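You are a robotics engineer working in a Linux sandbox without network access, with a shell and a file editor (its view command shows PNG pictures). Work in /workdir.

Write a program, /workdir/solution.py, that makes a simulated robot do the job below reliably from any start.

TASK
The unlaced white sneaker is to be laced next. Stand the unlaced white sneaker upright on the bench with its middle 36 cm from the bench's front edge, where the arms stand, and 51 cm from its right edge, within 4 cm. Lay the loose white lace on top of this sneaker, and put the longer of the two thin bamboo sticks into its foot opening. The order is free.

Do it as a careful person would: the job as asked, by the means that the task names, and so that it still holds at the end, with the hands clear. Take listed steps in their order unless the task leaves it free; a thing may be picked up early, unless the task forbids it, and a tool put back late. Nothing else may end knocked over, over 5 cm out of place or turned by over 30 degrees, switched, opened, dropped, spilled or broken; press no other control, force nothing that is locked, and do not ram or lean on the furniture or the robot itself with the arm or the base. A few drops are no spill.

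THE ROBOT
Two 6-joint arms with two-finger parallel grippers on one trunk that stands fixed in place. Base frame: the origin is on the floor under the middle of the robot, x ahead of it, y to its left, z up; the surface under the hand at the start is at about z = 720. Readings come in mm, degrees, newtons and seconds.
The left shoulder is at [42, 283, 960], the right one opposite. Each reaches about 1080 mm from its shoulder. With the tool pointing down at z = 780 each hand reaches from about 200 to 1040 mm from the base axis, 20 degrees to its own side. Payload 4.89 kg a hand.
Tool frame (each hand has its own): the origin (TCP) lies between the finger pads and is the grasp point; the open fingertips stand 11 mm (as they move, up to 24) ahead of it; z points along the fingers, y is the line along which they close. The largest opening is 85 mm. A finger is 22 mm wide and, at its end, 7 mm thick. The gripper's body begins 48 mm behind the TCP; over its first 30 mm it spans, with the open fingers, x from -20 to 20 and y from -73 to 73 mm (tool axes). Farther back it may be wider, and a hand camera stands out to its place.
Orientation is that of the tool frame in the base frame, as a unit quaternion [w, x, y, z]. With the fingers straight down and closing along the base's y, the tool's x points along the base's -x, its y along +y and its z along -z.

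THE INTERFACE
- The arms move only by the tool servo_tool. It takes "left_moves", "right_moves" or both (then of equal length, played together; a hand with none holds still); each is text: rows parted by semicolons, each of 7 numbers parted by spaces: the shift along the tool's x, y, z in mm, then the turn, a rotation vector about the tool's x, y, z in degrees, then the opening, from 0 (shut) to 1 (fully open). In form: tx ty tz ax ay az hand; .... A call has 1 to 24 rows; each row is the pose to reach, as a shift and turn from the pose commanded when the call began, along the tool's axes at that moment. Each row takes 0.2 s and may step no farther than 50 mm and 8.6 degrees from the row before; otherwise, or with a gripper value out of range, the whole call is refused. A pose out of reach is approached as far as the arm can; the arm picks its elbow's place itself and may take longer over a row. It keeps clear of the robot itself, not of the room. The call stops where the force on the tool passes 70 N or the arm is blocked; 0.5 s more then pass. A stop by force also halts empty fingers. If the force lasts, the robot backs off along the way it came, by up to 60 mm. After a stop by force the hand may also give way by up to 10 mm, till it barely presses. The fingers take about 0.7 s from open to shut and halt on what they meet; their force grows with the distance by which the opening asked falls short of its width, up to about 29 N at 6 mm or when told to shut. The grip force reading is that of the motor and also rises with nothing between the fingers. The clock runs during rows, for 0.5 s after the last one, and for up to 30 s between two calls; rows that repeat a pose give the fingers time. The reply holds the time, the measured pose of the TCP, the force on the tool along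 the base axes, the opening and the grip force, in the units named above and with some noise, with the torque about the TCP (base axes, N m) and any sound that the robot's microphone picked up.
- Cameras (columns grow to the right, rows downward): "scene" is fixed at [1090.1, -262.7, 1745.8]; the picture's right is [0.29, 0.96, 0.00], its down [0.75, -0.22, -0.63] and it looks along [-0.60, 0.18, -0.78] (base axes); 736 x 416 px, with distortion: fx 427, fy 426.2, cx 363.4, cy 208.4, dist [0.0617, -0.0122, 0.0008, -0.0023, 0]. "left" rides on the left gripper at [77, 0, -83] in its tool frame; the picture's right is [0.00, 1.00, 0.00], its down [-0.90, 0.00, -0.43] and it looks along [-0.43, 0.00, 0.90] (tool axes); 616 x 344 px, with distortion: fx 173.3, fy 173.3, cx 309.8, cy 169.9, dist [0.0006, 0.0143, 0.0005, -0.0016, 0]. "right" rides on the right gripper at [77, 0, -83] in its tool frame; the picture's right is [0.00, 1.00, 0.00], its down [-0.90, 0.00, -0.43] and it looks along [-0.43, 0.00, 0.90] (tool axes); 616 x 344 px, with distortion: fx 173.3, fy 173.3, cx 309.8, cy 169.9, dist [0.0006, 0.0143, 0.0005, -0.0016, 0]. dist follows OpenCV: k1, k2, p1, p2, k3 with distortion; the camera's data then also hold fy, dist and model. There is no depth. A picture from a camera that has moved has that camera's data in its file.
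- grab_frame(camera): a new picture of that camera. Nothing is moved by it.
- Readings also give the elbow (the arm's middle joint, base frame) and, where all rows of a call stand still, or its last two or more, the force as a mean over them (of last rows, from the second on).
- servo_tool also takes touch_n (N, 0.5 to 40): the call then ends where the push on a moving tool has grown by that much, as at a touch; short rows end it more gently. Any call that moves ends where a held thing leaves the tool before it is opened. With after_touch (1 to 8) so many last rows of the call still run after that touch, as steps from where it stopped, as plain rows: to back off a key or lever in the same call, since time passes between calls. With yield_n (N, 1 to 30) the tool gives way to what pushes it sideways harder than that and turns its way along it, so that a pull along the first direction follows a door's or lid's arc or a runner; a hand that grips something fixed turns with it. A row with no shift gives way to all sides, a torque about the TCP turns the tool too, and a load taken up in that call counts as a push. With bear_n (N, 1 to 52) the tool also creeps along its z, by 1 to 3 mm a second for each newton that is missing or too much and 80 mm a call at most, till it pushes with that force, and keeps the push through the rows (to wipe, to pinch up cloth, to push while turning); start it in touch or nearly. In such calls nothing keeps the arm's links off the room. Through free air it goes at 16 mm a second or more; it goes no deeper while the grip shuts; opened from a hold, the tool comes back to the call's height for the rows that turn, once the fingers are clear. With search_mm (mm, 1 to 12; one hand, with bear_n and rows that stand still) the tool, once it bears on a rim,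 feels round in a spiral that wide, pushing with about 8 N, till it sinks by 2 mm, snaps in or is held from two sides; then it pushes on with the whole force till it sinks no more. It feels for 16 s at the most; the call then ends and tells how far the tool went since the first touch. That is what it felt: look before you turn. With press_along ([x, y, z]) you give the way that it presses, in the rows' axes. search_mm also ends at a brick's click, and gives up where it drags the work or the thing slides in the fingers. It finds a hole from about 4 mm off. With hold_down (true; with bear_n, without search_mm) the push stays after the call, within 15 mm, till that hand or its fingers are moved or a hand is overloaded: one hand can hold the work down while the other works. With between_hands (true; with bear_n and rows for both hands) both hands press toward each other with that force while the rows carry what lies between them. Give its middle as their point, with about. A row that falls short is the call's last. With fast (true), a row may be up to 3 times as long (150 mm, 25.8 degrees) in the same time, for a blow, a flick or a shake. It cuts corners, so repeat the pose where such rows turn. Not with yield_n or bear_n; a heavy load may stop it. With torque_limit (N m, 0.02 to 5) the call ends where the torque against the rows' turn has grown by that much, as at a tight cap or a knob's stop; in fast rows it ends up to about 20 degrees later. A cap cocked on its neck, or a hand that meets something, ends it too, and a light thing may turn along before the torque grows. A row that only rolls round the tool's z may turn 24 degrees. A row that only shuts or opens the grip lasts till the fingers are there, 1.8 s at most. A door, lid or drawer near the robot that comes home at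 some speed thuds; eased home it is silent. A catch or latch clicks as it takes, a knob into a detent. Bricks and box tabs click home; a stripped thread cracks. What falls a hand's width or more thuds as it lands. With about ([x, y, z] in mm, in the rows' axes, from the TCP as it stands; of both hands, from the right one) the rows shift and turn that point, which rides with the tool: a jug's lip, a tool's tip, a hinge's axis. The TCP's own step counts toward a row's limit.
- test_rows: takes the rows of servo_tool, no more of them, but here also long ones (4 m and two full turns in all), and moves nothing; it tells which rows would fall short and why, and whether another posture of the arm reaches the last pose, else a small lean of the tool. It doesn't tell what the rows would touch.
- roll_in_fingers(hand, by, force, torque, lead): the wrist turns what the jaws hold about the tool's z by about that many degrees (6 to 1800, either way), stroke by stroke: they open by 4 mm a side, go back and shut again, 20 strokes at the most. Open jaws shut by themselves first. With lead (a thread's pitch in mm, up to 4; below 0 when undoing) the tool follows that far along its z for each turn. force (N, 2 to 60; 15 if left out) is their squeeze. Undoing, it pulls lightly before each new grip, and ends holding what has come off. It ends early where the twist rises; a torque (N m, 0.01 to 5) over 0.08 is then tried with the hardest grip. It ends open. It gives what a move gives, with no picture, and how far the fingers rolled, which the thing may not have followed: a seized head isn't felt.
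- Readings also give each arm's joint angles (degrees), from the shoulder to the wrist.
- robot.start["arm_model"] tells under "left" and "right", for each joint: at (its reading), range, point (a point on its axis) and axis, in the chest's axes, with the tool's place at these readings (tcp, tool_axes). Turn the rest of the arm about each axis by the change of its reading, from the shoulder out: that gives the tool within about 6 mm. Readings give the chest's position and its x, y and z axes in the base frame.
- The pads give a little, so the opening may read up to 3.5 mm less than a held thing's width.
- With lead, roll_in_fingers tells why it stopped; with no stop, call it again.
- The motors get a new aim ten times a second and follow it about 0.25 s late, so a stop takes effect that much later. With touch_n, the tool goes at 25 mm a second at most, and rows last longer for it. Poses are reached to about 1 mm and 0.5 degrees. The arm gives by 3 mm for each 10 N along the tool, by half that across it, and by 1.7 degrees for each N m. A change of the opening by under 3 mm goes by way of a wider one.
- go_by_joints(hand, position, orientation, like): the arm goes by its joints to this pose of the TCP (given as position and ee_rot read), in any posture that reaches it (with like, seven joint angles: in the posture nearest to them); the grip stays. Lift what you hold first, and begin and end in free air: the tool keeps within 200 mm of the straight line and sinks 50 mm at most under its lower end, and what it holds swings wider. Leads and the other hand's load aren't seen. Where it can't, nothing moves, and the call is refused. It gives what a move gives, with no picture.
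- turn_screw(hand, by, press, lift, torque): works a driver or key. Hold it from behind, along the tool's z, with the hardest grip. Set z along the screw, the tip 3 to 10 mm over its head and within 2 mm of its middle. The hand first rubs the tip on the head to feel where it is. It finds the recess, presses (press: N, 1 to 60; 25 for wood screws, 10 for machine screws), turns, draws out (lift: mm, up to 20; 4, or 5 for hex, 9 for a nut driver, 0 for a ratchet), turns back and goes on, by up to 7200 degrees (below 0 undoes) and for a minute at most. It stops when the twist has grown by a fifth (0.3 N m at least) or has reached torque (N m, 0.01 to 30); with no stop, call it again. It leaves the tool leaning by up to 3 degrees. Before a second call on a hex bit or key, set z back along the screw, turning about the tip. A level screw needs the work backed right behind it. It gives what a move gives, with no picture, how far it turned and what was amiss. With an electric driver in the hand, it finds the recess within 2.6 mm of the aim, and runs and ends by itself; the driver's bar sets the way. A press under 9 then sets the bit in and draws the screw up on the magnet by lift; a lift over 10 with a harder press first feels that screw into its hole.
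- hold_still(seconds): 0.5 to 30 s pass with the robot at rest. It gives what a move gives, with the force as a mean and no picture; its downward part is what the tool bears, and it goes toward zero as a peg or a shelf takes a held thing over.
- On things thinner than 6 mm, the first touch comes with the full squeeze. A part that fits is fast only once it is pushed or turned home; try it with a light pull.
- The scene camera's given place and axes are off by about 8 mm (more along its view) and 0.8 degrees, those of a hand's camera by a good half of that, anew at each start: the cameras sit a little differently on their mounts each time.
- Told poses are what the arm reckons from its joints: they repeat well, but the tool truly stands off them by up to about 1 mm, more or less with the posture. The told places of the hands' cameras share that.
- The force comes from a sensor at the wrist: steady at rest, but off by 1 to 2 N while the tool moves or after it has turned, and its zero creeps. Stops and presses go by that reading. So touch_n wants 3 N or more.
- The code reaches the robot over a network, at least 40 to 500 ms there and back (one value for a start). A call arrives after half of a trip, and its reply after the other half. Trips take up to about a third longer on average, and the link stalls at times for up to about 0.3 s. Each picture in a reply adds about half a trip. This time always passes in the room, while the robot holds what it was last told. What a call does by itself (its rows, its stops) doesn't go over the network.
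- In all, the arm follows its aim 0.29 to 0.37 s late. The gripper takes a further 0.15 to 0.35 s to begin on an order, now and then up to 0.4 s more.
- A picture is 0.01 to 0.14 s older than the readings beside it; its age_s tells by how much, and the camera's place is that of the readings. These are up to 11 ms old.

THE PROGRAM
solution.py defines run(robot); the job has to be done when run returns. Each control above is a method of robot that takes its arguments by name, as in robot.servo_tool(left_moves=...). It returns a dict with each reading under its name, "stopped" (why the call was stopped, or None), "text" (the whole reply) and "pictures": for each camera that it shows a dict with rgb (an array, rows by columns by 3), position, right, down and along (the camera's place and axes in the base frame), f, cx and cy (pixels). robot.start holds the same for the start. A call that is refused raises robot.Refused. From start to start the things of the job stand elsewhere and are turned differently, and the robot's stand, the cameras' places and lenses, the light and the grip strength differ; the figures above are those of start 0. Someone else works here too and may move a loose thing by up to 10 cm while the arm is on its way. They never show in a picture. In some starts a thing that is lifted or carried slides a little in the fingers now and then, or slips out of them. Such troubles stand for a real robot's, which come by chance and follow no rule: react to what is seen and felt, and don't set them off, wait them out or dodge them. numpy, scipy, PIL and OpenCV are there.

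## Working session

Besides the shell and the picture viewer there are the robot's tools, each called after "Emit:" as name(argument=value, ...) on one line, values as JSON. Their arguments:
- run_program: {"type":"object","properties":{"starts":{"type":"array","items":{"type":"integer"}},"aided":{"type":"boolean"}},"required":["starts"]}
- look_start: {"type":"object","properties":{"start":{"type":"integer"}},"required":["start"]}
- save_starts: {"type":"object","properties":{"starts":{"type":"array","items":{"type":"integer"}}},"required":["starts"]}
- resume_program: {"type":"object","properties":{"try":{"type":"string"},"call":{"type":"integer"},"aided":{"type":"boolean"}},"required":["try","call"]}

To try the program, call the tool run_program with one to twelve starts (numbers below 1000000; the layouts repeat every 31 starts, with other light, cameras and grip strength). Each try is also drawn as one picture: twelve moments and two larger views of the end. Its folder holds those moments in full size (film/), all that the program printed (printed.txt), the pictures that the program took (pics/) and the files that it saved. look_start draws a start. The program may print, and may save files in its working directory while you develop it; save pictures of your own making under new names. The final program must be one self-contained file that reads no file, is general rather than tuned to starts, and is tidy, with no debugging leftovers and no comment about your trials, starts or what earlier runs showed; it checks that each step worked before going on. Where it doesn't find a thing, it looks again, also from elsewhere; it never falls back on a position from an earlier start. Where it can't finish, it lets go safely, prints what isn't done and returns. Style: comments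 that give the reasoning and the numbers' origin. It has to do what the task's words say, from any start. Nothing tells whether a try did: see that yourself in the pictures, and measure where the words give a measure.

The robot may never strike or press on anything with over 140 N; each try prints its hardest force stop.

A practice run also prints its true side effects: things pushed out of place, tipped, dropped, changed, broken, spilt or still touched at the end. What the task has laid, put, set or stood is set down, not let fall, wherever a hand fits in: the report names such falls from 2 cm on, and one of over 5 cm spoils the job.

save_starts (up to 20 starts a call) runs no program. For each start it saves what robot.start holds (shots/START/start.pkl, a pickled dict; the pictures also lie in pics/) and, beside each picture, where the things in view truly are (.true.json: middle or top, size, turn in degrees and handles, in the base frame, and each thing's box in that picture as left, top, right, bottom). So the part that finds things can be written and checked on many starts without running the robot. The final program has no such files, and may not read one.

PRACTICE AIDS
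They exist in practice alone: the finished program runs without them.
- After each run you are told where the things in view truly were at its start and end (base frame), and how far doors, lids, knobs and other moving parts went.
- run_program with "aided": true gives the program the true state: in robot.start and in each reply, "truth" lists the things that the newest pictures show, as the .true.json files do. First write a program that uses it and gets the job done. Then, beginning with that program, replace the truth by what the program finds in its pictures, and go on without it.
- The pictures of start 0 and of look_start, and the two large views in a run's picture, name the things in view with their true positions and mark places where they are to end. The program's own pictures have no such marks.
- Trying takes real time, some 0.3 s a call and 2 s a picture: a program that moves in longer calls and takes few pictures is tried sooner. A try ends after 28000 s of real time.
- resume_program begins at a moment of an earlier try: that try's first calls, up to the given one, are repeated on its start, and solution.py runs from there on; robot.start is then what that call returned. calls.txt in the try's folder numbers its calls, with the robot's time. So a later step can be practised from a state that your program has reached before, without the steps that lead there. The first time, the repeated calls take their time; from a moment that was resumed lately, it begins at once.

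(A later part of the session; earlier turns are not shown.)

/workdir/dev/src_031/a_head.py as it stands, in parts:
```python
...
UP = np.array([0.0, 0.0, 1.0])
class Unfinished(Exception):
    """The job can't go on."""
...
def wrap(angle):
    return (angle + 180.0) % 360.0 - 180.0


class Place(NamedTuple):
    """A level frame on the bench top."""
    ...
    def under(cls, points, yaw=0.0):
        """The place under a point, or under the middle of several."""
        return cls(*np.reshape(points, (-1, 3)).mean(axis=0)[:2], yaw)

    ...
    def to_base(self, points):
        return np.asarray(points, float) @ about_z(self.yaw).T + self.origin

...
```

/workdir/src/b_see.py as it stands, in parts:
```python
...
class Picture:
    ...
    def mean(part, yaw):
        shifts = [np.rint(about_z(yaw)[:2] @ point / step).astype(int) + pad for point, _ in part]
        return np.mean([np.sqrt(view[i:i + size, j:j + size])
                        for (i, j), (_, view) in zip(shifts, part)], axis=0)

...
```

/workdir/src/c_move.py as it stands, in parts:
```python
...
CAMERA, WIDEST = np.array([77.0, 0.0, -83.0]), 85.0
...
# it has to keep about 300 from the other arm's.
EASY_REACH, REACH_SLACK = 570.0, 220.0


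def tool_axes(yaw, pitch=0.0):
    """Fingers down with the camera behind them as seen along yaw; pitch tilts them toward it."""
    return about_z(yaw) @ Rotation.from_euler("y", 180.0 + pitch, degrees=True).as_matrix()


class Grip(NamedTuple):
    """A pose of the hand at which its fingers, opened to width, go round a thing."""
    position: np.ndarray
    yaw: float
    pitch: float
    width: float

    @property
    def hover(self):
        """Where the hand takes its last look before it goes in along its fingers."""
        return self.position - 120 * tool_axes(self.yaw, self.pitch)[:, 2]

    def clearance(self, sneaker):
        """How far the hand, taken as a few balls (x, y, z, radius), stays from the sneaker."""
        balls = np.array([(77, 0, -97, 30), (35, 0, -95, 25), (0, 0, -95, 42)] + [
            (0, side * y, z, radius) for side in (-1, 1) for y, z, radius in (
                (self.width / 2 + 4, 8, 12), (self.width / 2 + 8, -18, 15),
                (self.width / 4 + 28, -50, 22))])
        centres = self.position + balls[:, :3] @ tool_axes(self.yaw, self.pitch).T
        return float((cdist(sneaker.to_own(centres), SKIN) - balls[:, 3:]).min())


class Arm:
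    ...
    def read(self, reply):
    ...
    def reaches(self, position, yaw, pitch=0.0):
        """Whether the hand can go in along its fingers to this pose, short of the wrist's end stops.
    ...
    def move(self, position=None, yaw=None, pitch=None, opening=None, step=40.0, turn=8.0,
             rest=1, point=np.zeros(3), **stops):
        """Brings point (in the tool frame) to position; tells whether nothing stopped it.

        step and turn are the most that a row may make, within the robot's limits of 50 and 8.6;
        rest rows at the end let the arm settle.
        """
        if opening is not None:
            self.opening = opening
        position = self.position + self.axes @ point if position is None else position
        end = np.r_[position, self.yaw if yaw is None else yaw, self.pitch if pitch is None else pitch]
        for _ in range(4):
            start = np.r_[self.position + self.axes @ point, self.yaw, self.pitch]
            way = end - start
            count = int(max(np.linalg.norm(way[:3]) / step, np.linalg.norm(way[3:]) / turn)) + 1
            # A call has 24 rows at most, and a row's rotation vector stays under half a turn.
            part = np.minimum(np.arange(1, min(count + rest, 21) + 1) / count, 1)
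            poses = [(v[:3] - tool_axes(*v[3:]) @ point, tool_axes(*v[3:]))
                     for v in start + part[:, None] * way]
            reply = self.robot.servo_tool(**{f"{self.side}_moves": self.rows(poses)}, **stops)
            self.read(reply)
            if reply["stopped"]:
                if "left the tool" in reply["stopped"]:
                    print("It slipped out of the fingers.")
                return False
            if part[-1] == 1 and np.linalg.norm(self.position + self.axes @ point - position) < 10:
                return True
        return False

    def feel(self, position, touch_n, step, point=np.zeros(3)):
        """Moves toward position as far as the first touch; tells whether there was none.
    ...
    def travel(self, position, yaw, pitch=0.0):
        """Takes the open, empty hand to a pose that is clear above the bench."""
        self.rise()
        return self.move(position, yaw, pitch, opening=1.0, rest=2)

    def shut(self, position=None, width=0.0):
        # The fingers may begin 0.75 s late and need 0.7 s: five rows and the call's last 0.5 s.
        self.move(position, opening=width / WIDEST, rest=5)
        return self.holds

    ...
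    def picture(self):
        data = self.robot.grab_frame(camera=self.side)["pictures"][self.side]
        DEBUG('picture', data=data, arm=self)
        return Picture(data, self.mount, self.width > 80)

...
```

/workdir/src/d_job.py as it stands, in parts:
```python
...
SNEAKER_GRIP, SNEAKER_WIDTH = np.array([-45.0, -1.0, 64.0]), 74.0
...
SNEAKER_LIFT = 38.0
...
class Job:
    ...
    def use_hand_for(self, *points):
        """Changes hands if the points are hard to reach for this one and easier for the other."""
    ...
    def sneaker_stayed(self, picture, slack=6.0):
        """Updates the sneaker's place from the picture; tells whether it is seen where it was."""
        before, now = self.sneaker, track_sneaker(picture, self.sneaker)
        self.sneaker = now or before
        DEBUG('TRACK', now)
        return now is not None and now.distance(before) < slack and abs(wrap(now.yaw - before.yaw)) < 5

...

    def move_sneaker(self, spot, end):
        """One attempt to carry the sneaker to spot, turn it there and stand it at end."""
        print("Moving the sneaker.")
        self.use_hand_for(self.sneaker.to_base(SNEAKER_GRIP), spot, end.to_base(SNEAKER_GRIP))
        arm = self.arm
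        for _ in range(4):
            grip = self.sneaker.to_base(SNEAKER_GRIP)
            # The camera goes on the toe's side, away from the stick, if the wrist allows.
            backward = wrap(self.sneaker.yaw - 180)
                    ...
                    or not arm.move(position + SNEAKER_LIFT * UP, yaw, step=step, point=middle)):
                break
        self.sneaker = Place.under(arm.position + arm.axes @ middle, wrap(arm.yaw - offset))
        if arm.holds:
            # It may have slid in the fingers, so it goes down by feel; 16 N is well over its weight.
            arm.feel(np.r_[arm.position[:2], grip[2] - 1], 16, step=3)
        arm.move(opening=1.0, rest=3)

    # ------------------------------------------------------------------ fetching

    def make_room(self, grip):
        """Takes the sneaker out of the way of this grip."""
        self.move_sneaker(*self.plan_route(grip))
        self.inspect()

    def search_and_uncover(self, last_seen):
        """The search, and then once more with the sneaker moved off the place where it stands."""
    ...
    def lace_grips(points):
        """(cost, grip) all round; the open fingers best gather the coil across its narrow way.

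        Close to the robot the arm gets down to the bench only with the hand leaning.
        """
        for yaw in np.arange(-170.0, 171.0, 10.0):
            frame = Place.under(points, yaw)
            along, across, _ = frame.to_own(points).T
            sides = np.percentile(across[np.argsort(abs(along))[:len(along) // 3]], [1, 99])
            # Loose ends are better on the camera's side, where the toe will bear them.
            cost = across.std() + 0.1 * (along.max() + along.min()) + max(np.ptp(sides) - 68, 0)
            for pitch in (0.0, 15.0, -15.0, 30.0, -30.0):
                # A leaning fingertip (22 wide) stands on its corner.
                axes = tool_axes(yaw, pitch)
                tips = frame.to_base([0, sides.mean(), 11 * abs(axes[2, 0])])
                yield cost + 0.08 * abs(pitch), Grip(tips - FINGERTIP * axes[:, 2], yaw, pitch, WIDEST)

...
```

```bash
cd /workdir && cat src/b_see.py src/z_debug.py
```

```text
# ---------------------------------------------------------------------------- seeing

class Picture:
    """A hand camera's picture with its geometry.

    mount corrects the camera's told pose: a shift and a rotation vector in its own axes.
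    """

    def __init__(self, data, mount, fingers_open):
        self.data, self.mount = data, mount
        # Logarithms make shadows an offset that cancels in differences; the 10 grey levels
        # added keep the grain of nearly black pixels from counting.
        rgb = cv2.GaussianBlur(np.asarray(data["rgb"], np.float32), (0, 0), 0.6)
        red, green, blue = np.moveaxis(np.log(rgb + 10.0), -1, 0)
        # The gripper fills a wedge that widens downward from just under the picture's middle;
        # open fingers leave a window in it.
        rows, columns = np.indices(red.shape)
        below, aside = rows - data["cy"] - 14, abs(columns - data["cx"])
        window = fingers_open & (aside < 44) & (below < 85)
        self.free = ((below < 0) | (aside > 80 + 1.8 * below) | window).astype(np.float32)
        # The grey-blue bench is the coolest colour that fills much of any view. Colours are
        # measured from it, which takes out the camera's colour cast.
        cast = np.float32(np.percentile(blur(red - blue, 2)[self.free > 0], 22))
        self.red = np.ascontiguousarray(red)
        self.warmth = red - blue - cast
        self.yellow = np.minimum(red, green) - blue - cast

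    def pose(self, mount=None):
        mount = self.mount if mount is None else mount
        axes = np.stack([self.data[name] for name in ("right", "down", "along")], axis=1)
        turn = Rotation.from_rotvec(mount[3:], degrees=True).as_matrix()
        return np.asarray(self.data["position"]) + axes @ mount[:3], axes @ turn

    def project(self, points, mount=None):
        """Pixels (column, row) of points in the base frame, by OpenCV's lens model."""
        position, axes = self.pose(mount)
        seen = (points - position) @ axes
        x, y = (np.clip(seen[..., i] / np.maximum(seen[..., 2], 1e-3), -3, 3) for i in (0, 1))
        k1, k2, p1, p2, k3 = self.data.get("dist", np.zeros(5))
        # The model holds only out to the picture's corners.
        r = np.minimum(x * x + y * y, 4.5)
        radial = 1 + r * (k1 + r * (k2 + r * k3))
        u = x * radial + 2 * p1 * x * y + p2 * (r + 2 * x * x)
        v = y * radial + p1 * (r + 2 * y * y) + 2 * p2 * x * y
        return np.stack([self.data["f"] * u + self.data["cx"],
                         self.data.get("fy", self.data["f"]) * v + self.data["cy"]], axis=-1)

    def sample(self, layer, grid, border=cv2.BORDER_REPLICATE):
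        """The layer's values at a grid of points: a view without perspective."""
        pixels = self.project(grid).astype(np.float32)
        return cv2.remap(layer, pixels, None, cv2.INTER_LINEAR, borderMode=border)

    def clear_of(self, point):
        """How far beside a stick there its colour has faded: 6 mm, or from afar 4 pixels."""
        return max(6.0, 4 * np.linalg.norm(point - self.pose()[0]) / self.data["f"])

    def shows(self, grid, sneaker=None, margin=3):
        """Which points are in view, hidden neither by the gripper nor by the sneaker."""
        free = self.free.copy()
        if sneaker is not None:
            outline = cv2.convexHull(np.rint(self.project(sneaker.to_base(SKIN))).astype(np.int32))
            cv2.fillConvexPoly(free, outline, 0)
            cv2.polylines(free, [outline], True, 0, 2 * margin)
        return self.sample(free, grid, cv2.BORDER_CONSTANT) > 0.99


def disc(size):
    return cv2.getStructuringElement(cv2.MORPH_ELLIPSE, (size, size))


def blur(image, sigma):
    return cv2.GaussianBlur(np.asarray(image, np.float32), (0, 0), sigma)


def peak(image):
    return np.unravel_index(image.argmax(), image.shape)


def on_bench(points, bench):
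    """Which points are on the part of the bench that the arms reach, its front 650."""
    x, y, _ = np.moveaxis(bench.to_own(points), -1, 0)
    return (x > 8) & (x < 650) & (y > 8)


def find_bench_corner(picture):
    """The bench's front right corner, with x along its right edge, or None.

    The grey-blue top is much cooler in colour than the floor, in light and in shadow.
    """
    camera, step = picture.pose()[0], 2.0

    def right_edge(yaw):
        grid = Place.under(camera, yaw).grid((-260, 300), (-260, 260), step)
        warmth, shown = blur(picture.sample(picture.warmth, grid), 1), picture.shows(grid)
        # Clipped, so that the edge's length counts and not a few strongly coloured things.
        drop = np.clip(warmth[:, :-4] - warmth[:, 4:], -0.3, 0.3) * (shown[:, :-4] & shown[:, 4:])
        strength = drop.mean(axis=0)[10:-10]
        return strength.max(), int(strength.argmax()) + 12, grid, warmth, shown

    strength, edge, grid, warmth, shown = max(map(right_edge, range(-15, 16)), key=lambda e: e[0])
    if strength < 0.04:
        return None
    # The robot's plate may overhang the front edge, so only a strip 6 to 16 mm inside the
    # right edge is followed forward. The corner is where it first turns cool for good.
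    inside = np.median(warmth[:, edge + 3:edge + 9], axis=1)
    contrast = (np.median(warmth[:, edge - 9:edge - 2], axis=1) - inside) * shown[:, edge]
    top = np.median(inside[contrast > 0.5 * min(contrast.max(), 0.5)])
    is_bench = (contrast > 0.15) & (inside < top + 0.2)
    first = int(np.argmax(np.cumsum(np.where(is_bench, -1, 1) * shown[:, edge]))) + 1
    rows = first + np.flatnonzero(is_bench[first:])
    if len(rows) < 30 or first < 8 or not shown[first - 8, edge]:
        return None
    # Going outward, the edge is where the top's colour ends; a drawer may show beyond it.
    outward = warmth[rows, edge + 8:edge - 9:-1]
    columns = edge + 8.5 - np.argmax(outward > inside[rows, None] + 0.2, axis=1)
    slope, offset = siegelslopes(columns, rows)
    along, across = grid[1, 0] - grid[0, 0], grid[0, 1] - grid[0, 0]
    corner = grid[0, 0] + first * along + (offset + slope * first) * across
    return Place.under(corner, angle_of(along + slope * across))


def loop_marks(picture):
    """How much each pixel looks like a lace loop (0 to 1): a small spot of pure yellow."""
    around = np.maximum(cv2.morphologyEx(picture.yellow, cv2.MORPH_OPEN, disc(25)), WHITE)
    return np.clip((picture.yellow - around - 0.06) / 0.25, 0, 1).astype(np.float32)


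def sneaker_candidates(picture, area, reach, turn, least):
    """Places within reach and turn of area where a white sneaker seems to stand, best first.

    Scored are yellow at both rows of loops, no colour on the tongue and the toe cap, and a
    foot opening that is bluer than the bench.
    """
    step, pad = 3.0, 40
    size = int(2 * reach / step)
    span = (-reach - pad * step, reach + pad * step)

    def views(layer, points):
        """Each point with the layer as it looks from straight above at that point's height."""
        grids = {z: area.grid(span, span, step, z) for z in set(points[:, 2])}
        flat = {z: blur(picture.sample(layer, grids[z], cv2.BORDER_CONSTANT), 1) for z in grids}
        return [(point, flat[point[2]]) for point in points]

    def mean(part, yaw):
        shifts = [np.rint(about_z(yaw)[:2] @ point / step).astype(int) + pad for point, _ in part]
        return np.mean([np.sqrt(view[i:i + size, j:j + size])
                        for (i, j), (_, view) in zip(shifts, part)], axis=0)

    marks = loop_marks(picture)
    right_row, left_row = views(marks, LOOPS[:5]), views(marks, LOOPS[5:])
    coloured = views(np.clip((picture.warmth - WHITE - 0.12) / 0.2, 0, 1), WHITE_TOP)
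    blue = views(np.clip((-picture.warmth - BARE) / 0.2, 0, 1), FOOT_OPENING)
    yaws = np.arange(-turn, turn, 4.0)
    scores = np.array([np.sqrt(mean(right_row, yaw) * mean(left_row, yaw))
                       * (1 - mean(coloured, yaw)) * mean(blue, yaw) for yaw in yaws])
    grid = area.grid(span, span, step)[pad:pad + size, pad:pad + size]
    best, found = scores.max(axis=0), []
    while best.max() > least and len(found) < 3:
        i, j = peak(best)
        found.append(Place.under(grid[i, j], wrap(area.yaw + yaws[scores[:, i, j].argmax()])))
        DEBUG('cand', found[-1], best.max())
        best[np.linalg.norm(grid - grid[i, j], axis=-1) < 90] = 0
    return found


def match_loops(picture, sneaker):
    """The loops that are seen within 6 mm of where this place puts them, and their pixels."""
    marks, yellow = loop_marks(picture), picture.yellow - WHITE
    # Seen along a row the loops blur into each other, so only their cores count.
    labels, count = ndimage.label((marks > 0.3) & (yellow > 0.6 * cv2.dilate(yellow, disc(7))))
    if count == 0:
        return LOOPS[:0], np.zeros((0, 2))
    spots = np.array(ndimage.center_of_mass(marks, labels, range(1, count + 1)))[:, ::-1]
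    points = sneaker.to_base(LOOPS)
    position, axes = picture.pose()
    off, nearest = cKDTree(spots).query(picture.project(points))
    near = off * ((points - position) @ axes[:, 2]) / picture.data["f"] < 6.0
    return LOOPS[near], spots[nearest[near]]


def fit_sneaker(picture, sneaker):
    """The place refined to the loops' pixels, or None where too few fit an upright sneaker."""
    def misfit(v, loops, pixels):
        return (picture.project(Place(*v).to_base(loops)) - pixels).ravel()

    for _ in range(3):
        loops, pixels = match_loops(picture, sneaker)
        if len(loops) < 4:
            return None
        x, y, yaw = least_squares(misfit, sneaker, loss="soft_l1", args=(loops, pixels)).x
        sneaker = Place(x, y, wrap(yaw))
    DEBUG('loops', len(loops))
    return sneaker


def track_sneaker(picture, last):
    """The sneaker's place near where it last stood (it may be moved by 10 cm), or None.

    A low score is let through, as the lace may cover some of the loops.
    """
    fits = (fit_sneaker(picture, place) for place in sneaker_candidates(picture, last, 135, 60, 0.2))
    return next(filter(None, fits), None)


def fit_mount(pictures, places):
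    """The correction of the camera's pose under which views from different sides agree.

    places are where each picture shows the sneaker. The told pose is off by about 4 mm and
    0.5 degrees; that holds the parts of the correction which the views can't tell apart.
    """
    matches = [match_loops(picture, place) for picture, place in zip(pictures, places)]

    def misfit(v):
        return np.concatenate(
            [(picture.project(Place(*v[:3]).to_base(loops), v[3:]) - pixels).ravel()
             for picture, (loops, pixels) in zip(pictures, matches)]
            + [v[3:6] / 4.0, v[6:] / 0.5])

    fit = least_squares(misfit, np.r_[places[0], np.zeros(6)], loss="soft_l1")
    DEBUG('mount', fit.x, np.sqrt(np.mean(fit.fun ** 2)))
    return fit.x[3:]


def vamp_view(picture, sneaker):
    """Brightness over the tongue, between the rows of loops; rows run toward the toe."""
    own = Place(0, 0).grid((-12, 50), (-15, 15.5), 1.0, -BENCH_Z)
    own[..., 2] = 87.0 - 0.35 * own[..., 0]
    return picture.sample(picture.red, sneaker.to_base(own))


def crossings(picture, sneaker):
    """How much the brightness goes up and down along the tongue.

    A bare tongue's own stripes run lengthwise, so this is small unless a lace lies across.
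    """
    view = blur(vamp_view(picture, sneaker), 1)
    lengthwise = np.ones((15, 1), np.uint8)
    rough = (cv2.morphologyEx(view, cv2.MORPH_CLOSE, lengthwise)
             - cv2.morphologyEx(view, cv2.MORPH_OPEN, lengthwise))
    return float(rough.mean())


def tan_lines(picture, grid, angles=range(0, 180, 2)):
    """The ends of the thin straight tan things on this flat square grid, the longest first.

    Bamboo is yellower than what lies to either side of it, be that bench, cloth or shoe.
    """
    down, right = grid[1, 0] - grid[0, 0], grid[0, 1] - grid[0, 0]
    size = len(grid)
    aside = round(picture.clear_of(grid[size // 2, size // 2]) / np.linalg.norm(down))
    view = np.where(picture.shows(grid), picture.sample(picture.yellow, grid), np.nan)
    runs = []
    for angle in angles:
        turn = cv2.getRotationMatrix2D((size / 2, size / 2), float(angle), 1)
        turned = cv2.warpAffine(view, turn, (size, size), borderValue=np.nan)
        sides = np.maximum(np.roll(turned, aside, axis=0), np.roll(turned, -aside, axis=0))
        ridge = cv2.blur(np.nan_to_num(turned - sides), (3, 1))
        # Along each row, the stretch over which ridge most outweighs no ridge.
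        total = np.cumsum(np.clip(ridge / 0.12, 0, 1) - 0.6, axis=1)
        gain = total - np.minimum.accumulate(total, axis=1)
        for row in find_peaks(gain[3:-3].max(axis=1), height=4, distance=5)[0] + 3:
            end = gain[row].argmax()
            start = total[row, :end].argmin() + 1
            rows, columns = np.mgrid[row - 3:row + 4, start:end + 1].reshape(2, -1)
            line = np.polyfit(columns, rows, 1, w=np.maximum(ridge[rows, columns], 1e-3))
            ends = [cv2.invertAffineTransform(turn) @ (c, np.polyval(line, c), 1) for c in (start, end)]
            runs.append((gain[row, end], grid[0, 0] + np.array(ends) @ [right, down]))
    lines = []
    for _, ends in sorted(runs, key=lambda run: -run[0])[:150]:
        # Parts of a line turn up again at nearby angles.
        if all(np.linalg.norm(np.linspace(*line, 40) - ends.mean(axis=0), axis=1).min() > 8
               for line in lines):
            lines.append(ends)
    return lines


def find_stick(picture, area, reach, bench, sneaker):
    """The ends of the longer stick where it lies on the bench within reach of area, or None.

    The yellow rims of the black shoes' soles are as long and nearly as thin. But they bring
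    more colour, and the ground beside them is uneven. Added up, these two measures come to
    about 0.3 for the stick and to 0.65 or more for a rim.
    """
    sides = np.array([-4, -3, -2, 2, 3, 4])
    for ends in tan_lines(picture, area.grid((-reach, reach), (-reach, reach), 1.5, 2.0)):
        middle, way = ends.mean(axis=0), ends[1] - ends[0]
        aside = picture.clear_of(middle)
        # From afar an end may fade into a stain, so twice as much may be missing.
        missing = (STICK_LENGTH - np.linalg.norm(way)) / STICK_SLACK
        if not -1 < missing < (2 if aside > 7 else 1) or not on_bench(middle, bench):
            continue
        frame = Place.under(middle, angle_of(way))
        strip = frame.grid((-70, 70), (-2 * aside, 2.1 * aside), aside / 2, 2.0)
        # Taken over the whole width, the colour doesn't depend on distance and sharpness.
        colour = np.median(picture.sample(picture.yellow, strip)[:, 2:7].mean(axis=1)) * aside / 6
        # A steady slope across is just the soft edge of a shadow.
        ground = picture.sample(picture.red, strip)[:, 4 + sides]
        ground -= np.outer(ground @ sides, sides) / (sides @ sides)
        uneven = np.percentile(np.ptp(ground, axis=1), 40)
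        DEBUG('line', ends, uneven, colour)
        if colour + uneven < 0.55 and picture.shows(strip, sneaker)[:, 4].mean() > 0.6:
            return ends
    return None


def find_lace(picture, area, reach, bench, sneaker, share=0.4):
    """Points on the white lace where it lies on the bench within reach of area, or None.

    It is the thickest tangle of thin light strands with bare bench showing around them. At
    least this share of the coil's 3000 mm2 has to show; chips in the paint cover far less.
    """
    step = 2.0
    grid = area.grid((-reach, reach), (-reach, reach), step, 6.0)
    shown = picture.shows(grid, sneaker) & on_bench(grid, bench)
    red, warmth = picture.sample(picture.red, grid), blur(picture.sample(picture.warmth, grid), 1)
    if not (shown & (warmth < WHITE / 2)).any():
        return None
    ground = picture.sample(cv2.morphologyEx(picture.red, cv2.MORPH_OPEN, disc(13)), grid)
    # Grain makes up to about 8 grey levels, which counts for more in the shade.
    lighter = red - ground - 8 / np.exp(ground)
    dark = ground < np.percentile(red[shown & (warmth < WHITE / 2)], 80) + 0.25
    bare = shown & dark & (abs(warmth) < BARE) & (lighter < 0.1)

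    def share_bare(size):
        return blur(bare, size / step) / np.maximum(blur(shown, size / step), 0.1)

    strands = (shown & dark & (lighter > np.maximum(0.1, 0.3 * cv2.dilate(lighter, disc(15))))
               & (abs(warmth - WHITE) < 0.12) & (share_bare(30) > 0.3))
    thickness = blur(strands, 18 / step) * share_bare(50) * strands
    labels, _ = ndimage.label(cv2.dilate(strands.astype(np.uint8), disc(5)))
    points = grid[strands & (labels == labels[peak(thickness)])]
    DEBUG('lace', thickness.max(), len(points) * step ** 2, pics=(strands, bare, thickness * 3))
    # A whole coil is about 0.4 thick by this measure, and half of that will do.
    thick = thickness.max() > min(0.2, share / 2)
    return points if thick and len(points) * step ** 2 > 3000 * share else None


def free_room(picture, area, bench, sneaker):
    """A function that tells how far points are from the bench's edges and the things on it.

    Things are warmer in colour than the bench or lighter than what is around them. What
    isn't in view counts as taken, what the sneaker hides as free.
    """
    step = 3.0
    grid = area.grid((-300, 300), (-500, 500), step)
    red = picture.sample(picture.red, grid)
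    unlike = ((blur(picture.sample(picture.warmth, grid), 1) > BARE)
              | (red - ndimage.median_filter(red, 15) > 0.12))
    # Deep shade has no colour to tell.
    lit = red > np.median(red) - 0.7
    labels, _ = ndimage.label(unlike & lit & picture.shows(grid, sneaker, 5), np.ones((3, 3)))
    # Chips in the paint are under 20 mm across.
    things = (labels > 0) & (np.bincount(labels.ravel())[labels] * step ** 2 > 20 ** 2)
    taken = things | ~picture.shows(grid) | ~on_bench(grid, bench)
    DEBUG('room', pics=(taken, picture.sample(picture.data['rgb'], grid)))
    tree = cKDTree(grid[taken][:, :2])
    return lambda points: tree.query(points[..., :2])[0]


def heel_under_fingers(picture, sneaker):
    """Whether the heel's collar (50 wide, 0.5 lighter than the bench) shows on both sides of them."""
    red = picture.sample(picture.red, sneaker.grid((-108, -94), (-46, 47), 1.0, 98.0))
    lighter = [np.median(side[:, 18:32].max(axis=1) - side[:, 38:].mean(axis=1))
               for side in (red[:, 46:], red[:, 46::-1])]
    DEBUG('HEEL', lighter)
    return min(lighter) > 0.25


def loops_under_fingers(picture, sneaker):
    """Whether loops of both rows show at their places, past the lace that the fingers hold."""
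    loops, _ = match_loops(picture, sneaker)
    DEBUG('UNDER', (loops[:, 1] < 0).sum(), (loops[:, 1] > 0).sum())
    return min((loops[:, 1] < 0).sum(), (loops[:, 1] > 0).sum()) >= 2


def stick_in_opening(pictures, sneaker, slope):
    """Whether the stick is seen from both sides rising at this slope from the insole to the heel.

    Each picture is laid on that slope. Only what lies on it shows at the same place in both.
    """
    own = Place(0, 0).grid((-170, -20), (-75, 75), 1.5, -BENCH_Z)
    own[..., 2] = INSOLE - np.tan(np.radians(slope)) * own[..., 0]
    # The stick is warmer than the sneaker's white stripes. Down on the blue insole it isn't,
    # but it is still warmer than the label there.
    least = WHITE + 0.08 if slope else -BARE

    def off_middle(picture):
        """How far to the side the long lines pass the opening's middle."""
        for ends in tan_lines(picture, sneaker.to_base(own), range(50, 131, 2)):
            x, y, _ = np.array(sorted(sneaker.to_own(ends).tolist())).T
            warmth = np.median(picture.sample(picture.warmth, np.linspace(*ends, 30)[None]))
            if x[1] - x[0] > 45 and warmth > least:
                DEBUG('IN', x, y, slope, warmth)
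                yield np.interp(-75, x, y)

    return any(abs(a - b) < 12 and abs(a + b) / 2 < 25 for a, b in product(*map(off_middle, pictures)))


def stick_fell(picture, bench, sneaker):
    """Whether the stick lies on the bench beside the sneaker."""
    return find_stick(picture, sneaker, 240, bench, sneaker) is not None


def lace_fell(picture, bench, sneaker):
    """Whether most of the coil shows beside the sneaker, and not just turns that overhang it."""
    return find_lace(picture, sneaker, 200, bench, sneaker, share=0.7) is not None


def lace_on_top(pictures, bench, sneaker):
    """Whether strands cross the tongue, and more of them than the end of a fallen coil."""
    DEBUG('ON', [crossings(picture, sneaker) for picture in pictures])
    return (max(crossings(picture, sneaker) for picture in pictures) > CROSSED
            and not any(lace_fell(picture, bench, sneaker) for picture in pictures))



import pickle as _pk, re as _re, traceback as _tb
np.set_printoptions(precision=1,suppress=True,linewidth=250,legacy='1.25')
_L=[];_P=[]
def DEBUG(*a,pics=(),reply=None,arm=None,data=None):
    if reply is not None:
        s='  %s t%.1f %s y%.0f p%.0f w%.1f F%s %s'%(arm.side[0],reply['clock'],arm.position,arm.yaw,arm.pitch,arm.width,np.array(reply.get(arm.side+'_mean force',reply[arm.side+'_ft_force'])),(reply.get('stopped') or '')[:110])
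    elif data is not None:
        _P.append((data,arm.mount.copy(),arm.width>80));s='  PIC %d'%(len(_P)-1)
    else: s=_re.sub(r'(\d\.\d\d\d)\d+',r'\1',' '.join(map(str,a))).replace('\n',' ').replace('array','')
    _L.append(s)
_run=run
def run(robot):
    try:
        if '_before' in globals(): _before(robot)
        _run(robot)
    finally:
        open('log.txt','w').write('\n'.join(_L)+'\n');_pk.dump(_P,open('views.pkl','wb'))
        print('rounds',sum(l.startswith('STATE') for l in _L))
```

```bash
cd /workdir && cat dev/build.py dev/x_map.py dev/x_off.py dev/mock.py; ls runs | tail -20; ls runs/032*57* | head; head -60 runs/032*_57*/printed.txt | cut -c1-220
```

```text
import sys,re
s=''.join(open('/workdir/src/'+f).read() for f in('a_head.py','b_see.py','c_move.py','d_job.py'))
if sys.argv[1]=='final':
    s=''.join(l for l in s.splitlines(True) if not l.lstrip().startswith('DEBUG('))
else:
    s+=open('/workdir/src/z_debug.py').read()
    for f in sys.argv[2:]: s+=open(f).read()
compile(s,'solution.py','exec');open('/workdir/solution.py','w').write(s);print(len(s.splitlines()),'lines')
def _run(robot):
    job=Job(robot);job.idle.park()
    for side in range(2):
        arm=job.arm;arm.travel(np.array([400.,60,PARK_Z]),0.0);print(arm.side)
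        for yy in(0,90,180):
            for x in(180,195,210,225):
                p=np.array([x,yy,784.]);o=[]
                for y in(45,88,135):
                    f=[]
                    for yaw in(y,y-180):
                        f.append(next(('%3d'%pitch for pitch in(0,15,-15,30,-30) if arm.reaches(p,yaw,pitch)),'  -'))
                    o.append('/'.join(f))
                print(p[:2].round(),' | '.join(o))
        p=np.r_[180,90,784.];print(robot.test_rows(**{arm.side+'_moves':arm.rows([(p+100*UP,tool_axes(-87)),(p,tool_axes(-87))])})['text'])
        arm.park();job.arm,job.idle=job.idle,job.arm
def _before(robot):
    c=Job.carry_to_sneaker;g=Job.gather_lace;done=set()
    def carry(self,offset):
        r=c(self,offset)
        if r and offset not in done:
            done.add(offset);self.sneaker=Place(self.sneaker.x-75,self.sneaker.y+(30 if offset else -20),self.sneaker.yaw);DEBUG('OFFSET')
        return r
    def gather(self,grip):
        if 'g' not in done:
            done.add('g');grip=grip._replace(position=grip.position+[0,-55,0]);self.arm.move(grip.hover);DEBUG('OFFSET')
        return g(self,grip)
    Job.carry_to_sneaker=carry;Job.gather_lace=gather
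"""Kinematic stand-in that replays recorded pictures, to shake out exceptions."""
import sys,pickle,runpy,os,random,numpy as np
from scipy.spatial.transform import Rotation as Rot
D=[d[0] for d in pickle.load(open('/workdir/runs/009_start4/views.pkl','rb'))]
POOL=[[0,1,2,3,4,5,6],[11,12,13,14],[16,17,18,19],[22,25,26,27]]
class Mock:
    class Refused(Exception):pass
    def __init__(s,seed,p):
        s.rnd=random.Random(seed);s.pf=p;s.state=0;s.t=0;s.held=None
        s.P={'left':np.array([526,192,1052.]),'right':np.array([510,-232,1143.])};s.R={k:np.diag([-1.,1,-1]) for k in s.P};s.W={k:85.3 for k in s.P};s.start=s.rep()
    def rep(s,stop=None):
        r={'clock':s.t,'stopped':stop}
        for k in s.P:r.update({k+'_position':list(s.P[k]),k+'_ee_rot':list(np.roll(Rot.from_matrix(s.R[k]).as_quat(),1)),k+'_gripper_width':s.W[k],k+'_ft_force':[0,0,0]})
        return r
    def test_rows(s,left_moves=None,right_moves=None):
        return {'text':'would fall short' if s.rnd.random()<s.pf else 'every row is in reach'}
    def hold_still(s,seconds):return s.rep()
    def grab_frame(s,camera):
        c=s.P[camera]+s.R[camera]@[77,0,-83];d=dict(min((D[i] for i in POOL[s.state]),key=lambda d:np.linalg.norm(d['position']-c)))
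        if s.rnd.random()<s.pf:d['rgb']=s.rnd.choice([d['rgb']*0+60,d['rgb'][::-1,::-1],s.rnd.choice(D)['rgb']])
        return {'pictures':{camera:d}}
    def servo_tool(s,left_moves=None,right_moves=None,touch_n=None):
        k='left' if left_moves else 'right';rows=np.array([[float(v) for v in r.split()] for r in (left_moves or right_moves).split(';')])
        d=np.diff(np.vstack([np.zeros(7),rows]),axis=0)
        assert len(rows)<=24 and np.isfinite(rows).all() and 0<=rows[-1,6]<=1
        assert np.linalg.norm(d[:,:3],axis=1).max()<=50,d
        if np.linalg.norm(d[:,3:6],axis=1).max()>8.6:print('rotvec step',np.linalg.norm(d[:,3:6],axis=1).max())
        if s.rnd.random()<s.pf/20:raise s.Refused('mock')
        stop=None;r=rows[-1];s.t+=.2*len(rows)+.8
        if s.rnd.random()<s.pf/2:r=s.rnd.choice(rows);stop='mock stop'
        s.P[k]=s.P[k]+s.R[k]@r[:3];s.R[k]=s.R[k]@Rot.from_rotvec(r[3:6],degrees=True).as_matrix()
        if touch_n and s.W[k]<30 and s.P[k][2]<744:s.P[k][2]=744;stop='touch'
        if r[6]>0 and not .75<r[6]<.8:
            if s.held:s.state=max(s.state,s.held);s.held=None
            s.W[k]=85.3*r[6]
        elif s.W[k]>0 and not s.held:
            s.held=1 if s.P[k][2]>765 else 2 if 18<s.W[k]<25 else 3;s.W[k]=[0,74,3.5,8][s.held]
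        elif s.held and s.rnd.random()<s.pf:s.held=None;s.W[k]=85*r[6];stop='the held thing left the tool'
        return s.rep(stop)
def one(seed):
    os.makedirs('/tmp/mock%d'%seed,exist_ok=True);os.chdir('/tmp/mock%d'%seed)
    m=Mock(seed,[0,.05,.1,.2][min(seed,1+seed%3)]);runpy.run_path('/workdir/solution.py')['run'](m)
if __name__=='__main__':
    for i in range(int(sys.argv[1])):one(i)
031_start25
031_start26
031_start27
031_start28
031_start29
031_start30
032_start51
032_start52
032_start53
032_start54
032_start55
032_start56
032_start57
032_start58
032_start59
032_start60
032_start61
032_start85
033_start57
034_start57
calls.txt
film
film.png
log.txt
pics
printed.txt
solution.py
views.pklhead: cannot open 'runs/032*_57*/printed.txt' for reading: No such file or directory
```

```bash
cd /workdir && grep -v '^cand\|^loops' runs/032_start57/log.txt | head -90 | cut -c1-200; cat runs/033_start57/printed.txt | cut -c1-200; cat runs/034_start57/printed.txt | cut -c1-250
```

```text
  r t0.0 [ 626.9 -242.1 1096.2] y-0 p0 w85.1 F[0. 0. 0.] 
  l t0.0 [ 561.3  336.1 1054.9] y0 p-0 w85.1 F[0. 0. 0.] 
  l t1.2 [ 561.4  336.4 1079.9] y0 p0 w85.1 F[ 0.1  0.3 -0.5] 
  l t4.1 [ 379.8  599.4 1079.7] y0 p-0 w85.1 F[-0.4  0.5 -0.2] 
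  r t8.0 [ 331.  -639.9 1072.5] y0 p10 w85.1 F[ 0.2 -0.6  0. ] 
  PIC 0
  r t10.3 [ 359.8 -638.5 1086. ] y-0 p0 w85.1 F[ 0.3 -0.1  0.1] 
  PIC 1
BENCH Place(x=171.7, y=-633.0, yaw=0.0) Place(x=171.899, y=-631.9, yaw=0.0)
GOAL Place(x=531.9, y=-121.899, yaw=0.0)
  r t15.3 [ 404.5  -11.5 1134.8] y-0 p-0 w85.1 F[-0.1  0.6 -0.1] 
  PIC 2
  r t20.3 [ 381.4 -600.  1080. ] y-0 p-0 w85.1 F[ 0.1 -0.9 -0.1] 
  l t24.5 [ 182.1   77.1 1081. ] y0 p0 w85.1 F[-0.4 -0.6  0.1] 
  l t26.8 [266.1 143.7 992.2] y35 p-17 w85.1 F[ 0.3  0.5 -0.8] 
  PIC 3
  l t30.6 [382.4  68.5 940.5] y-35 p27 w85.1 F[-0.1 -0.1  0.5] 
  PIC 4
MEASURE [Place(x=273.033, y=135.624, yaw=-86.636), Place(x=267.787, y=138.840, yaw=-85.468)]
mount [272.7 141.3 -86.2   3.    0.    5.9  -0.1   0.2   0.2] 0.536
BARE [0.025, 0.018]
STATE Place(x=272.498, y=141.308, yaw=-85.621) ["the sneaker isn't at its place", "the stick isn't in the foot opening", "the lace isn't on the sneaker"]
  l t34.1 [ 421.9  -62.5 1174.9] y-0 p0 w85.1 F[-0.1  0.2  0.4] 
  PIC 5
TRACK Place(x=270.283, y=142.483, yaw=-85.789)
room
END Place(x=531.9, y=-121.899, yaw=90) 0.0
SPOT [376.9 -16.9 720. ] 169.779
  l t38.5 [266.3 187.  913. ] y-86 p-0 w85.1 F[ 0.5  1.9 -0.7] 
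  PIC 6
TRACK Place(x=273.129, y=138.413, yaw=-85.918)
  l t40.9 [269.1 183.1 858.5] y-86 p-0 w85.1 F[ 0.5  1.7 -0.3] 
  l t43.7 [269.7 182.7 818.2] y-86 p0 w85.1 F[ 1.3 -0.6  0. ] stopped in row 10 (left hand): the force on the tool changed by as much as was asked; the commanded pose now l
  l t45.0 [269.1 182.6 817.3] y-86 p0 w85.1 F[ 1.2 -1.5  1.7] stopped in row 3 (left hand): the force on the tool changed by as much as was asked; the commanded pose now li
  l t46.9 [268.9 183.9 910.5] y-86 p-0 w85.1 F[-0.3 -0.3  0. ] 
  l t49.8 [383.3  70.2 940.6] y-35 p27 w85.1 F[-0.5 -2.1  1.2] 
  PIC 7
  l t53.7 [267.6 144.2 992.7] y35 p-17 w85.1 F[-0.2 -1.2 -0.3] 
  PIC 8
MEASURE [Place(x=244.745, y=194.306, yaw=-86.725), Place(x=245.505, y=194.596, yaw=-87.577)]
IN [-85.9 -39.1] [-37.4 -57.7] 32.0 0.306
IN [-159.5 -102.5] [-66.1 -67.6] 32.0 0.755
ON [0.021, 0.016]
STATE Place(x=245.505, y=194.596, yaw=-87.577) ["the sneaker isn't at its place", "the stick isn't in the foot opening", "the lace isn't on the sneaker"]
  l t57.3 [ 420.8  -62.1 1174.4] y-0 p0 w85.1 F[-0.9 -1.4  0.9] 
  PIC 9
TRACK Place(x=242.279, y=195.693, yaw=-86.760)
room
END Place(x=531.9, y=-121.899, yaw=90) 0.0
SPOT [361.9  43.1 720. ] 171.143
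  l t61.7 [239.7 240.7 913.6] y-87 p-0 w85.1 F[-0.   0.4 -0.4] 
  PIC 10
TRACK Place(x=246.438, y=190.658, yaw=-87.039)
  l t63.8 [243.4 235.4 914. ] y-87 p0 w85.1 F[-0.1  0.1 -0. ] 
  PIC 11
TRACK Place(x=246.261, y=190.892, yaw=-87.066)
  l t66.1 [242.5 236.7 859.3] y-87 p0 w85.1 F[0.4 0.1 0.2] 
  l t69.4 [243.6 235.7 808.2] y-87 p0 w85.1 F[ 0.1  0.  -0.2] 
  l t70.5 [243.4 235.5 807.2] y-87 p0 w85.1 F[-0.4  0.   0. ] 
  l t71.7 [243.5 235.5 807.3] y-87 p0 w85.1 F[ 0.  -0.2  0. ] 
  l t72.8 [243.5 235.5 807.3] y-87 p0 w85.1 F[-0.2  0.1  0. ] 
  l t73.9 [243.5 235.5 807.3] y-87 p0 w85.1 F[-0.2 -0.3  0.1] 
  l t75.0 [243.5 235.5 807.3] y-87 p0 w85.1 F[-0.2  0.  -0.3] 
  l t76.1 [243.5 235.5 807.3] y-87 p0 w85.1 F[ 0.  -0.1 -0.2] 
  l t77.2 [243.5 235.5 807.3] y-87 p0 w85.1 F[0.1 0.  0. ] 
  l t79.5 [242.9 235.5 910. ] y-87 p0 w85.1 F[ 0.3 -0.3 -0.7] 
  l t82.4 [358.4 123.5 940.6] y-35 p27 w85.1 F[-0.2 -2.1  1. ] 
  PIC 12
  l t86.2 [239.3 196.4 991.9] y35 p-17 w85.1 F[-0.1 -1.1 -0.5] 
  PIC 13
MEASURE [Place(x=245.673, y=193.523, yaw=-86.626), Place(x=246.225, y=193.893, yaw=-87.689)]
IN [-145.1  -42.2] [-16.  -57.4] 32.0 0.347
ON [0.020, 0.035]
STATE Place(x=246.225, y=193.893, yaw=-87.689) ["the sneaker isn't at its place", "the stick isn't in the foot opening", "the lace isn't on the sneaker"]
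  l t90.3 [ 422.   -61.9 1174. ] y0 p0 w85.1 F[-0.  -1.6  0.6] 
  PIC 14
TRACK Place(x=242.272, y=195.457, yaw=-86.693)
room
END Place(x=531.9, y=-121.899, yaw=90) 0.0
SPOT [361.9  43.1 720. ] 174.140
  l t94.7 [241.2 240.2 912.6] y-87 p-0 w85.1 F[ 0.5  0.5 -0.4] 
  PIC 15
TRACK Place(x=246.642, y=190.546, yaw=-87.199)
  l t96.7 [242.8 235.6 913.9] y-87 p0 w85.1 F[ 0.5  0.  -0.1] 
  PIC 16
TRACK Place(x=246.207, y=190.965, yaw=-87.004)
  l t99.1 [242.7 235.5 859.3] y-87 p0 w85.1 F[ 0.8 -0.   0.1] 
  l t102.4 [243.2 235.5 807.2] y-87 p0 w85.1 F[0.  0.  0.3] 
  l t103.5 [243.2 235.5 807.3] y-87 p0 w85.1 F[0.1 0.1 0.2] 
  l t104.6 [243.1 235.5 807.3] y-87 p0 w85.1 F[-0.2 -0.2  0.2] 
right
-20 170 [220. 362.]   -/  - |   -/  - |   -/  - |   -/  -
-20 200 [248. 352.]   -/  - |   -/  - |   -/  - |   -/  -
-20 230 [276. 341.]   -/  - |   -/  - |   -/ 30 |   -/  -
-20 260 [304. 331.]  30/  - |  15/  - |   -/ 15 |   -/ 15
-20 290 [333. 321.]  15/  - |   0/  - |   0/  0 |   0/ 15
-45 170 [180. 300.]   -/  - |   -/  - |   -/  - |   -/  -
-45 200 [201. 279.]   -/  - |   -/  - |   -/  - |   -/  -
-45 230 [223. 257.]   -/  - |   -/  - |   -/  - |   -/  -
-45 260 [244. 236.]  30/  - |   -/  - |   -/ 30 | -30/ 30
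-45 290 [265. 215.]   0/  - |   -/  - | -30/ 15 |   0/ 15
-65 170 [132. 266.]   -/  - |   -/  - |   -/  - |   -/  -
-65 200 [145. 239.]   -/  - |   -/  - |   -/  - |   -/  -
-65 230 [157. 212.]   -/  - |   -/  - |   -/  - |   -/  -
-65 260 [170. 184.]   -/  - |   -/  - |   -/  - |   -/  -
-65 290 [183. 157.]   -/  - |   -/  - |   -/  - |   -/  -
right hand would fall short: row 1, 2 (row 1: the arm would meet the other arm; short by 67.0 mm and 19.0 degrees; no clear posture reaches the last pose from here; it does with the tool turned by [-1
left
-20 170 [220. 362.]  30/  - |   -/  - |   -/  - | -30/ 30
-20 200 [248. 352.]  30/  - |   -/  - |   -/ 30 | -30/ 30
-20 230 [276. 341.]  15/  - |  30/  - | -30/ 30 | -15/ 15
-20 260 [304. 331.]  15/  - |  15/-15 | -15/ 15 | -15/ 15
-20 290 [333. 321.]   0/  - |   0/  0 |   0/  0 |   0/  0
-45 170 [180. 300.]   -/  - |   -/  - |   -/  - |   -/  -
-45 200 [201. 279.]  30/  - |   -/  - |   -/  - |   -/  -
-45 230 [223. 257.]  15/  - | -30/ 30 | -15/ 15 | -15/ 15
-45 260 [244. 236.]  15/-15 | -15/ 15 | -15/ 15 | -15/ 15
-45 290 [265. 215.]   0/  0 |   0/  0 |   0/  0 |   -/  0
-65 170 [132. 266.]   -/  - |   -/  - |   -/  - |   -/  -
-65 200 [145. 239.]   -/  - |   -/  - |   -/  - |   -/  -
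-65 230 [157. 212.]   -/  - |   -/  - |   -/  - |   -/  -
-65 260 [170. 184.]   -/  - |   -/  - |   -/  - |   -/  -
-65 290 [183. 157.]   -/  - |   -/  - |   -/  - |   -/  -
left hand would fall short: row 2 (row 2: the arm would meet the robot's body; short by 23.0 mm and 0.0 degrees; no clear posture reaches the last pose from here; it does with the tool turned by [-1.0
rounds 0
right
[180.   0.]   -/  - |   -/  - |   -/  -
[195.   0.]   -/  - |   -/  - |   -/  -
[210.   0.]   0/  - |   -/  - |   0/  0
[225.   0.]   0/  - |   0/  0 |   0/  0
[180.  90.]   -/  - |   -/  - |   -/  -
[195.  90.]   -/  - |   -/  - |   -/  -
[210.  90.]   0/  - |   -/  - |   0/  0
[225.  90.]   0/  - |   0/  0 |   0/  0
[180. 180.]   -/  - |   -/  - |   -/  -
[195. 180.]   -/  - |   -/  - |   -/  -
[210. 180.]   -/  - |   -/  - |   0/ 15
[225. 180.] -15/  - |   0/ 15 |   0/ 15
right hand would fall short: row 2 (row 2: the arm would meet the robot's body; short by 29.0 mm and 0.0 degrees; no clear posture reaches the last pose from here)
left
[180.   0.]   -/  - |   -/  - |   -/  -
[195.   0.]   -/  - |   -/  - |   -/  -
[210.   0.]   0/  0 |   -/  - |   -/  0
[225.   0.]   0/  0 |   0/  0 |   -/  0
[180.  90.]   -/  - |   -/  - |   -/  -
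[195.  90.]   -/  - |   -/  - |   -/  -
[210.  90.]   0/  0 |   -/  - |   -/  0
[225.  90.]   0/  0 |   0/  0 |   -/  0
[180. 180.]   -/  - |   -/  - |   -/  -
[195. 180.]   -/  - |   -/  - |   -/  -
[210. 180.]   0/  0 |   -/  - |   -/  0
[225. 180.]   0/  0 |   0/  0 |   -/  0
left hand would fall short: row 2 (row 2: the arm would meet the robot's body; short by 28.0 mm and 0.0 degrees; no clear posture reaches the last pose from here)
rounds 0
```

View /workdir/runs/032_start57/film.png

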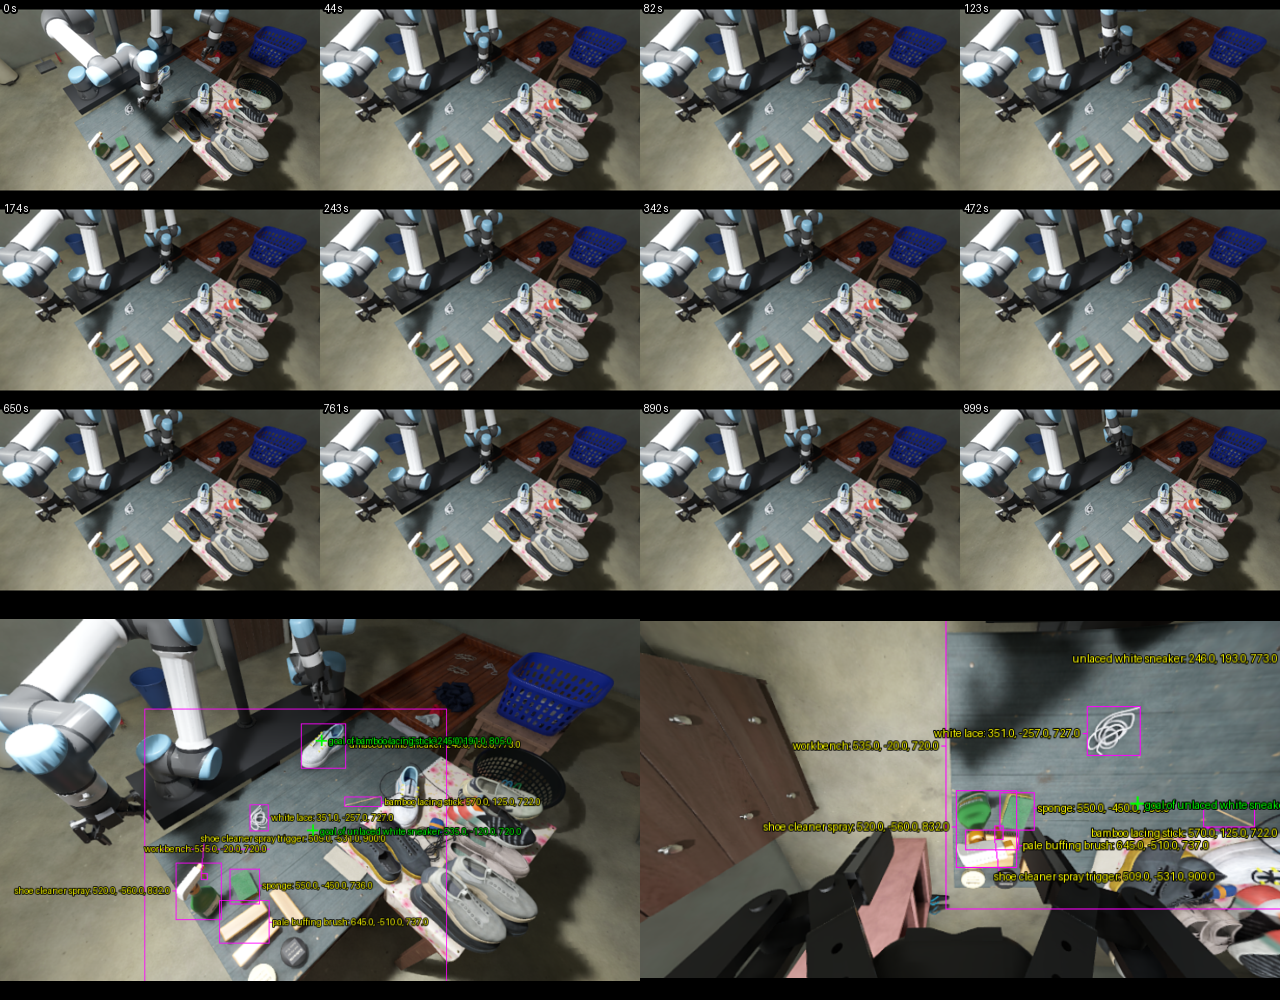

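```bash
cd /workdir && cp -r src dev/src_032 && python3 - <<'E'
def rep(f,a,b):
    s=open(f).read(); assert s.count(a)==1,(f,a,s.count(a)); open(f,'w').write(s.replace(a,b))
c='src/c_move.py';d='src/d_job.py';b='src/b_see.py'
rep(c,'''EASY_REACH, REACH_SLACK = 570.0, 220.0
''','''EASY_REACH, REACH_SLACK = 570.0, 220.0
# Nearer to the robot than that, the hand gets down to the bench only by leaning.
PITCHES = (0.0, 15.0, -15.0, 30.0, -30.0)
''')
rep(c,'''    @property
    def hover(self):
        """Where the hand takes its last look before it goes in along its fingers."""
        return self.position - 120 * tool_axes(self.yaw, self.pitch)[:, 2]
''','''    def back(self, distance):
        return self.position - distance * tool_axes(self.yaw, self.pitch)[:, 2]

    @property
    def hover(self):
        """Where the hand takes its last look before it goes in along its fingers."""
        return self.back(120)
''')
rep(c,'''                if "left the tool" in reply["stopped"]:''','''                if opening is None and "left the tool" in reply["stopped"]:''')
rep(b,'''    return min(lighter) > 0.25
''','''    # One side may lie in the hand's shadow.
    return min(lighter) > 0.15 and np.mean(lighter) > 0.25
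''')
rep(d,'''        """(cost, grip) all round; the open fingers best gather the coil across its narrow way.

        Close to the robot the arm gets down to the bench only with the hand leaning.
        """
''','''        """(cost, grip) all round; the open fingers best gather the coil across its narrow way."""
''')
rep(d,'''for pitch in (0.0, 15.0, -15.0, 30.0, -30.0):''','''for pitch in PITCHES:''')
s=open(d).read()
i=s.index('    def move_sneaker');j=s.index('    # ------------------------------------------------------------------ fetching')
s=s[:i]+'''    def sneaker_grip(self, spot):
        """The most upright grip with which the hand reaches the sneaker here and at spot.

        The camera is better on the toe's side, away from the stick, unless the wrist would
        then have over half a turn to make.
        """
        position, backward = self.sneaker.to_base(SNEAKER_GRIP), wrap(self.sneaker.yaw - 180)
        yaws = (backward, self.sneaker.yaw) if backward < 90 else (self.sneaker.yaw, backward)
        points = position, spot + SNEAKER_GRIP[2] * UP
        for pitch, yaw in product(PITCHES, yaws):
            if all(self.arm.reaches(point, yaw, pitch) for point in points):
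                return Grip(position, yaw, pitch, WIDEST)
        raise Unfinished("The sneaker stands out of reach.")

    def move_sneaker(self, spot, end):
        """One attempt to carry the sneaker to spot, turn it there and stand it at end."""
        print("Moving the sneaker.")
        self.use_hand_for(self.sneaker.to_base(SNEAKER_GRIP), spot, end.to_base(SNEAKER_GRIP))
        arm, grip = self.arm, self.sneaker_grip(spot)
        for _ in range(4):
            arm.travel(grip.back(130), grip.yaw, grip.pitch)
            stayed, grip = self.sneaker_stayed(arm.picture()), self.sneaker_grip(spot)
            if stayed:
                break
        else:
            return
        # From 75 back the fingertips are still just above the tongue.
        arm.move(grip.back(75), grip.yaw, grip.pitch, step=25, rest=2)
        if not arm.feel(grip.position, 6, step=5):
            return
        # Asking for 8 less than its width gives the full squeeze. The sneaker narrows upward, so
        # fingers told to shut would drag it along by its collar if it slid down in them.
        arm.shut(width=SNEAKER_WIDTH - 8)
        middle = (self.sneaker.origin - grip.position) @ arm.axes
        offset = -abs(grip.yaw - self.sneaker.yaw)
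        for position, yaw, step in ((self.sneaker.origin, None, 8), (spot, None, 20),
                                    (spot, end.yaw + offset, 20), (end.origin, None, 20)):
            if (abs(arm.width - SNEAKER_WIDTH) > 5
                    or not arm.move(position + SNEAKER_LIFT * UP, yaw, step=step, point=middle)):
                break
        self.sneaker = Place.under(arm.position + arm.axes @ middle, wrap(arm.yaw - offset))
        if arm.holds:
            # It may have slid in the fingers, so it goes down by feel; 16 N is well over its weight.
            arm.feel(np.r_[arm.position[:2], grip.position[2] - 1], 16, step=3)
        arm.move(opening=1.0, rest=3)

'''+s[j:]
open(d,'w').write(s)
E
python3 dev/build.py dev && python3 dev/mock.py 1 | tail -8
```

```text
1220 lines
Moving the sneaker.
Putting the stick in.
Laying the lace.
Done: the sneaker stands at its place, with the stick in it and the lace on top.
rounds 4
```

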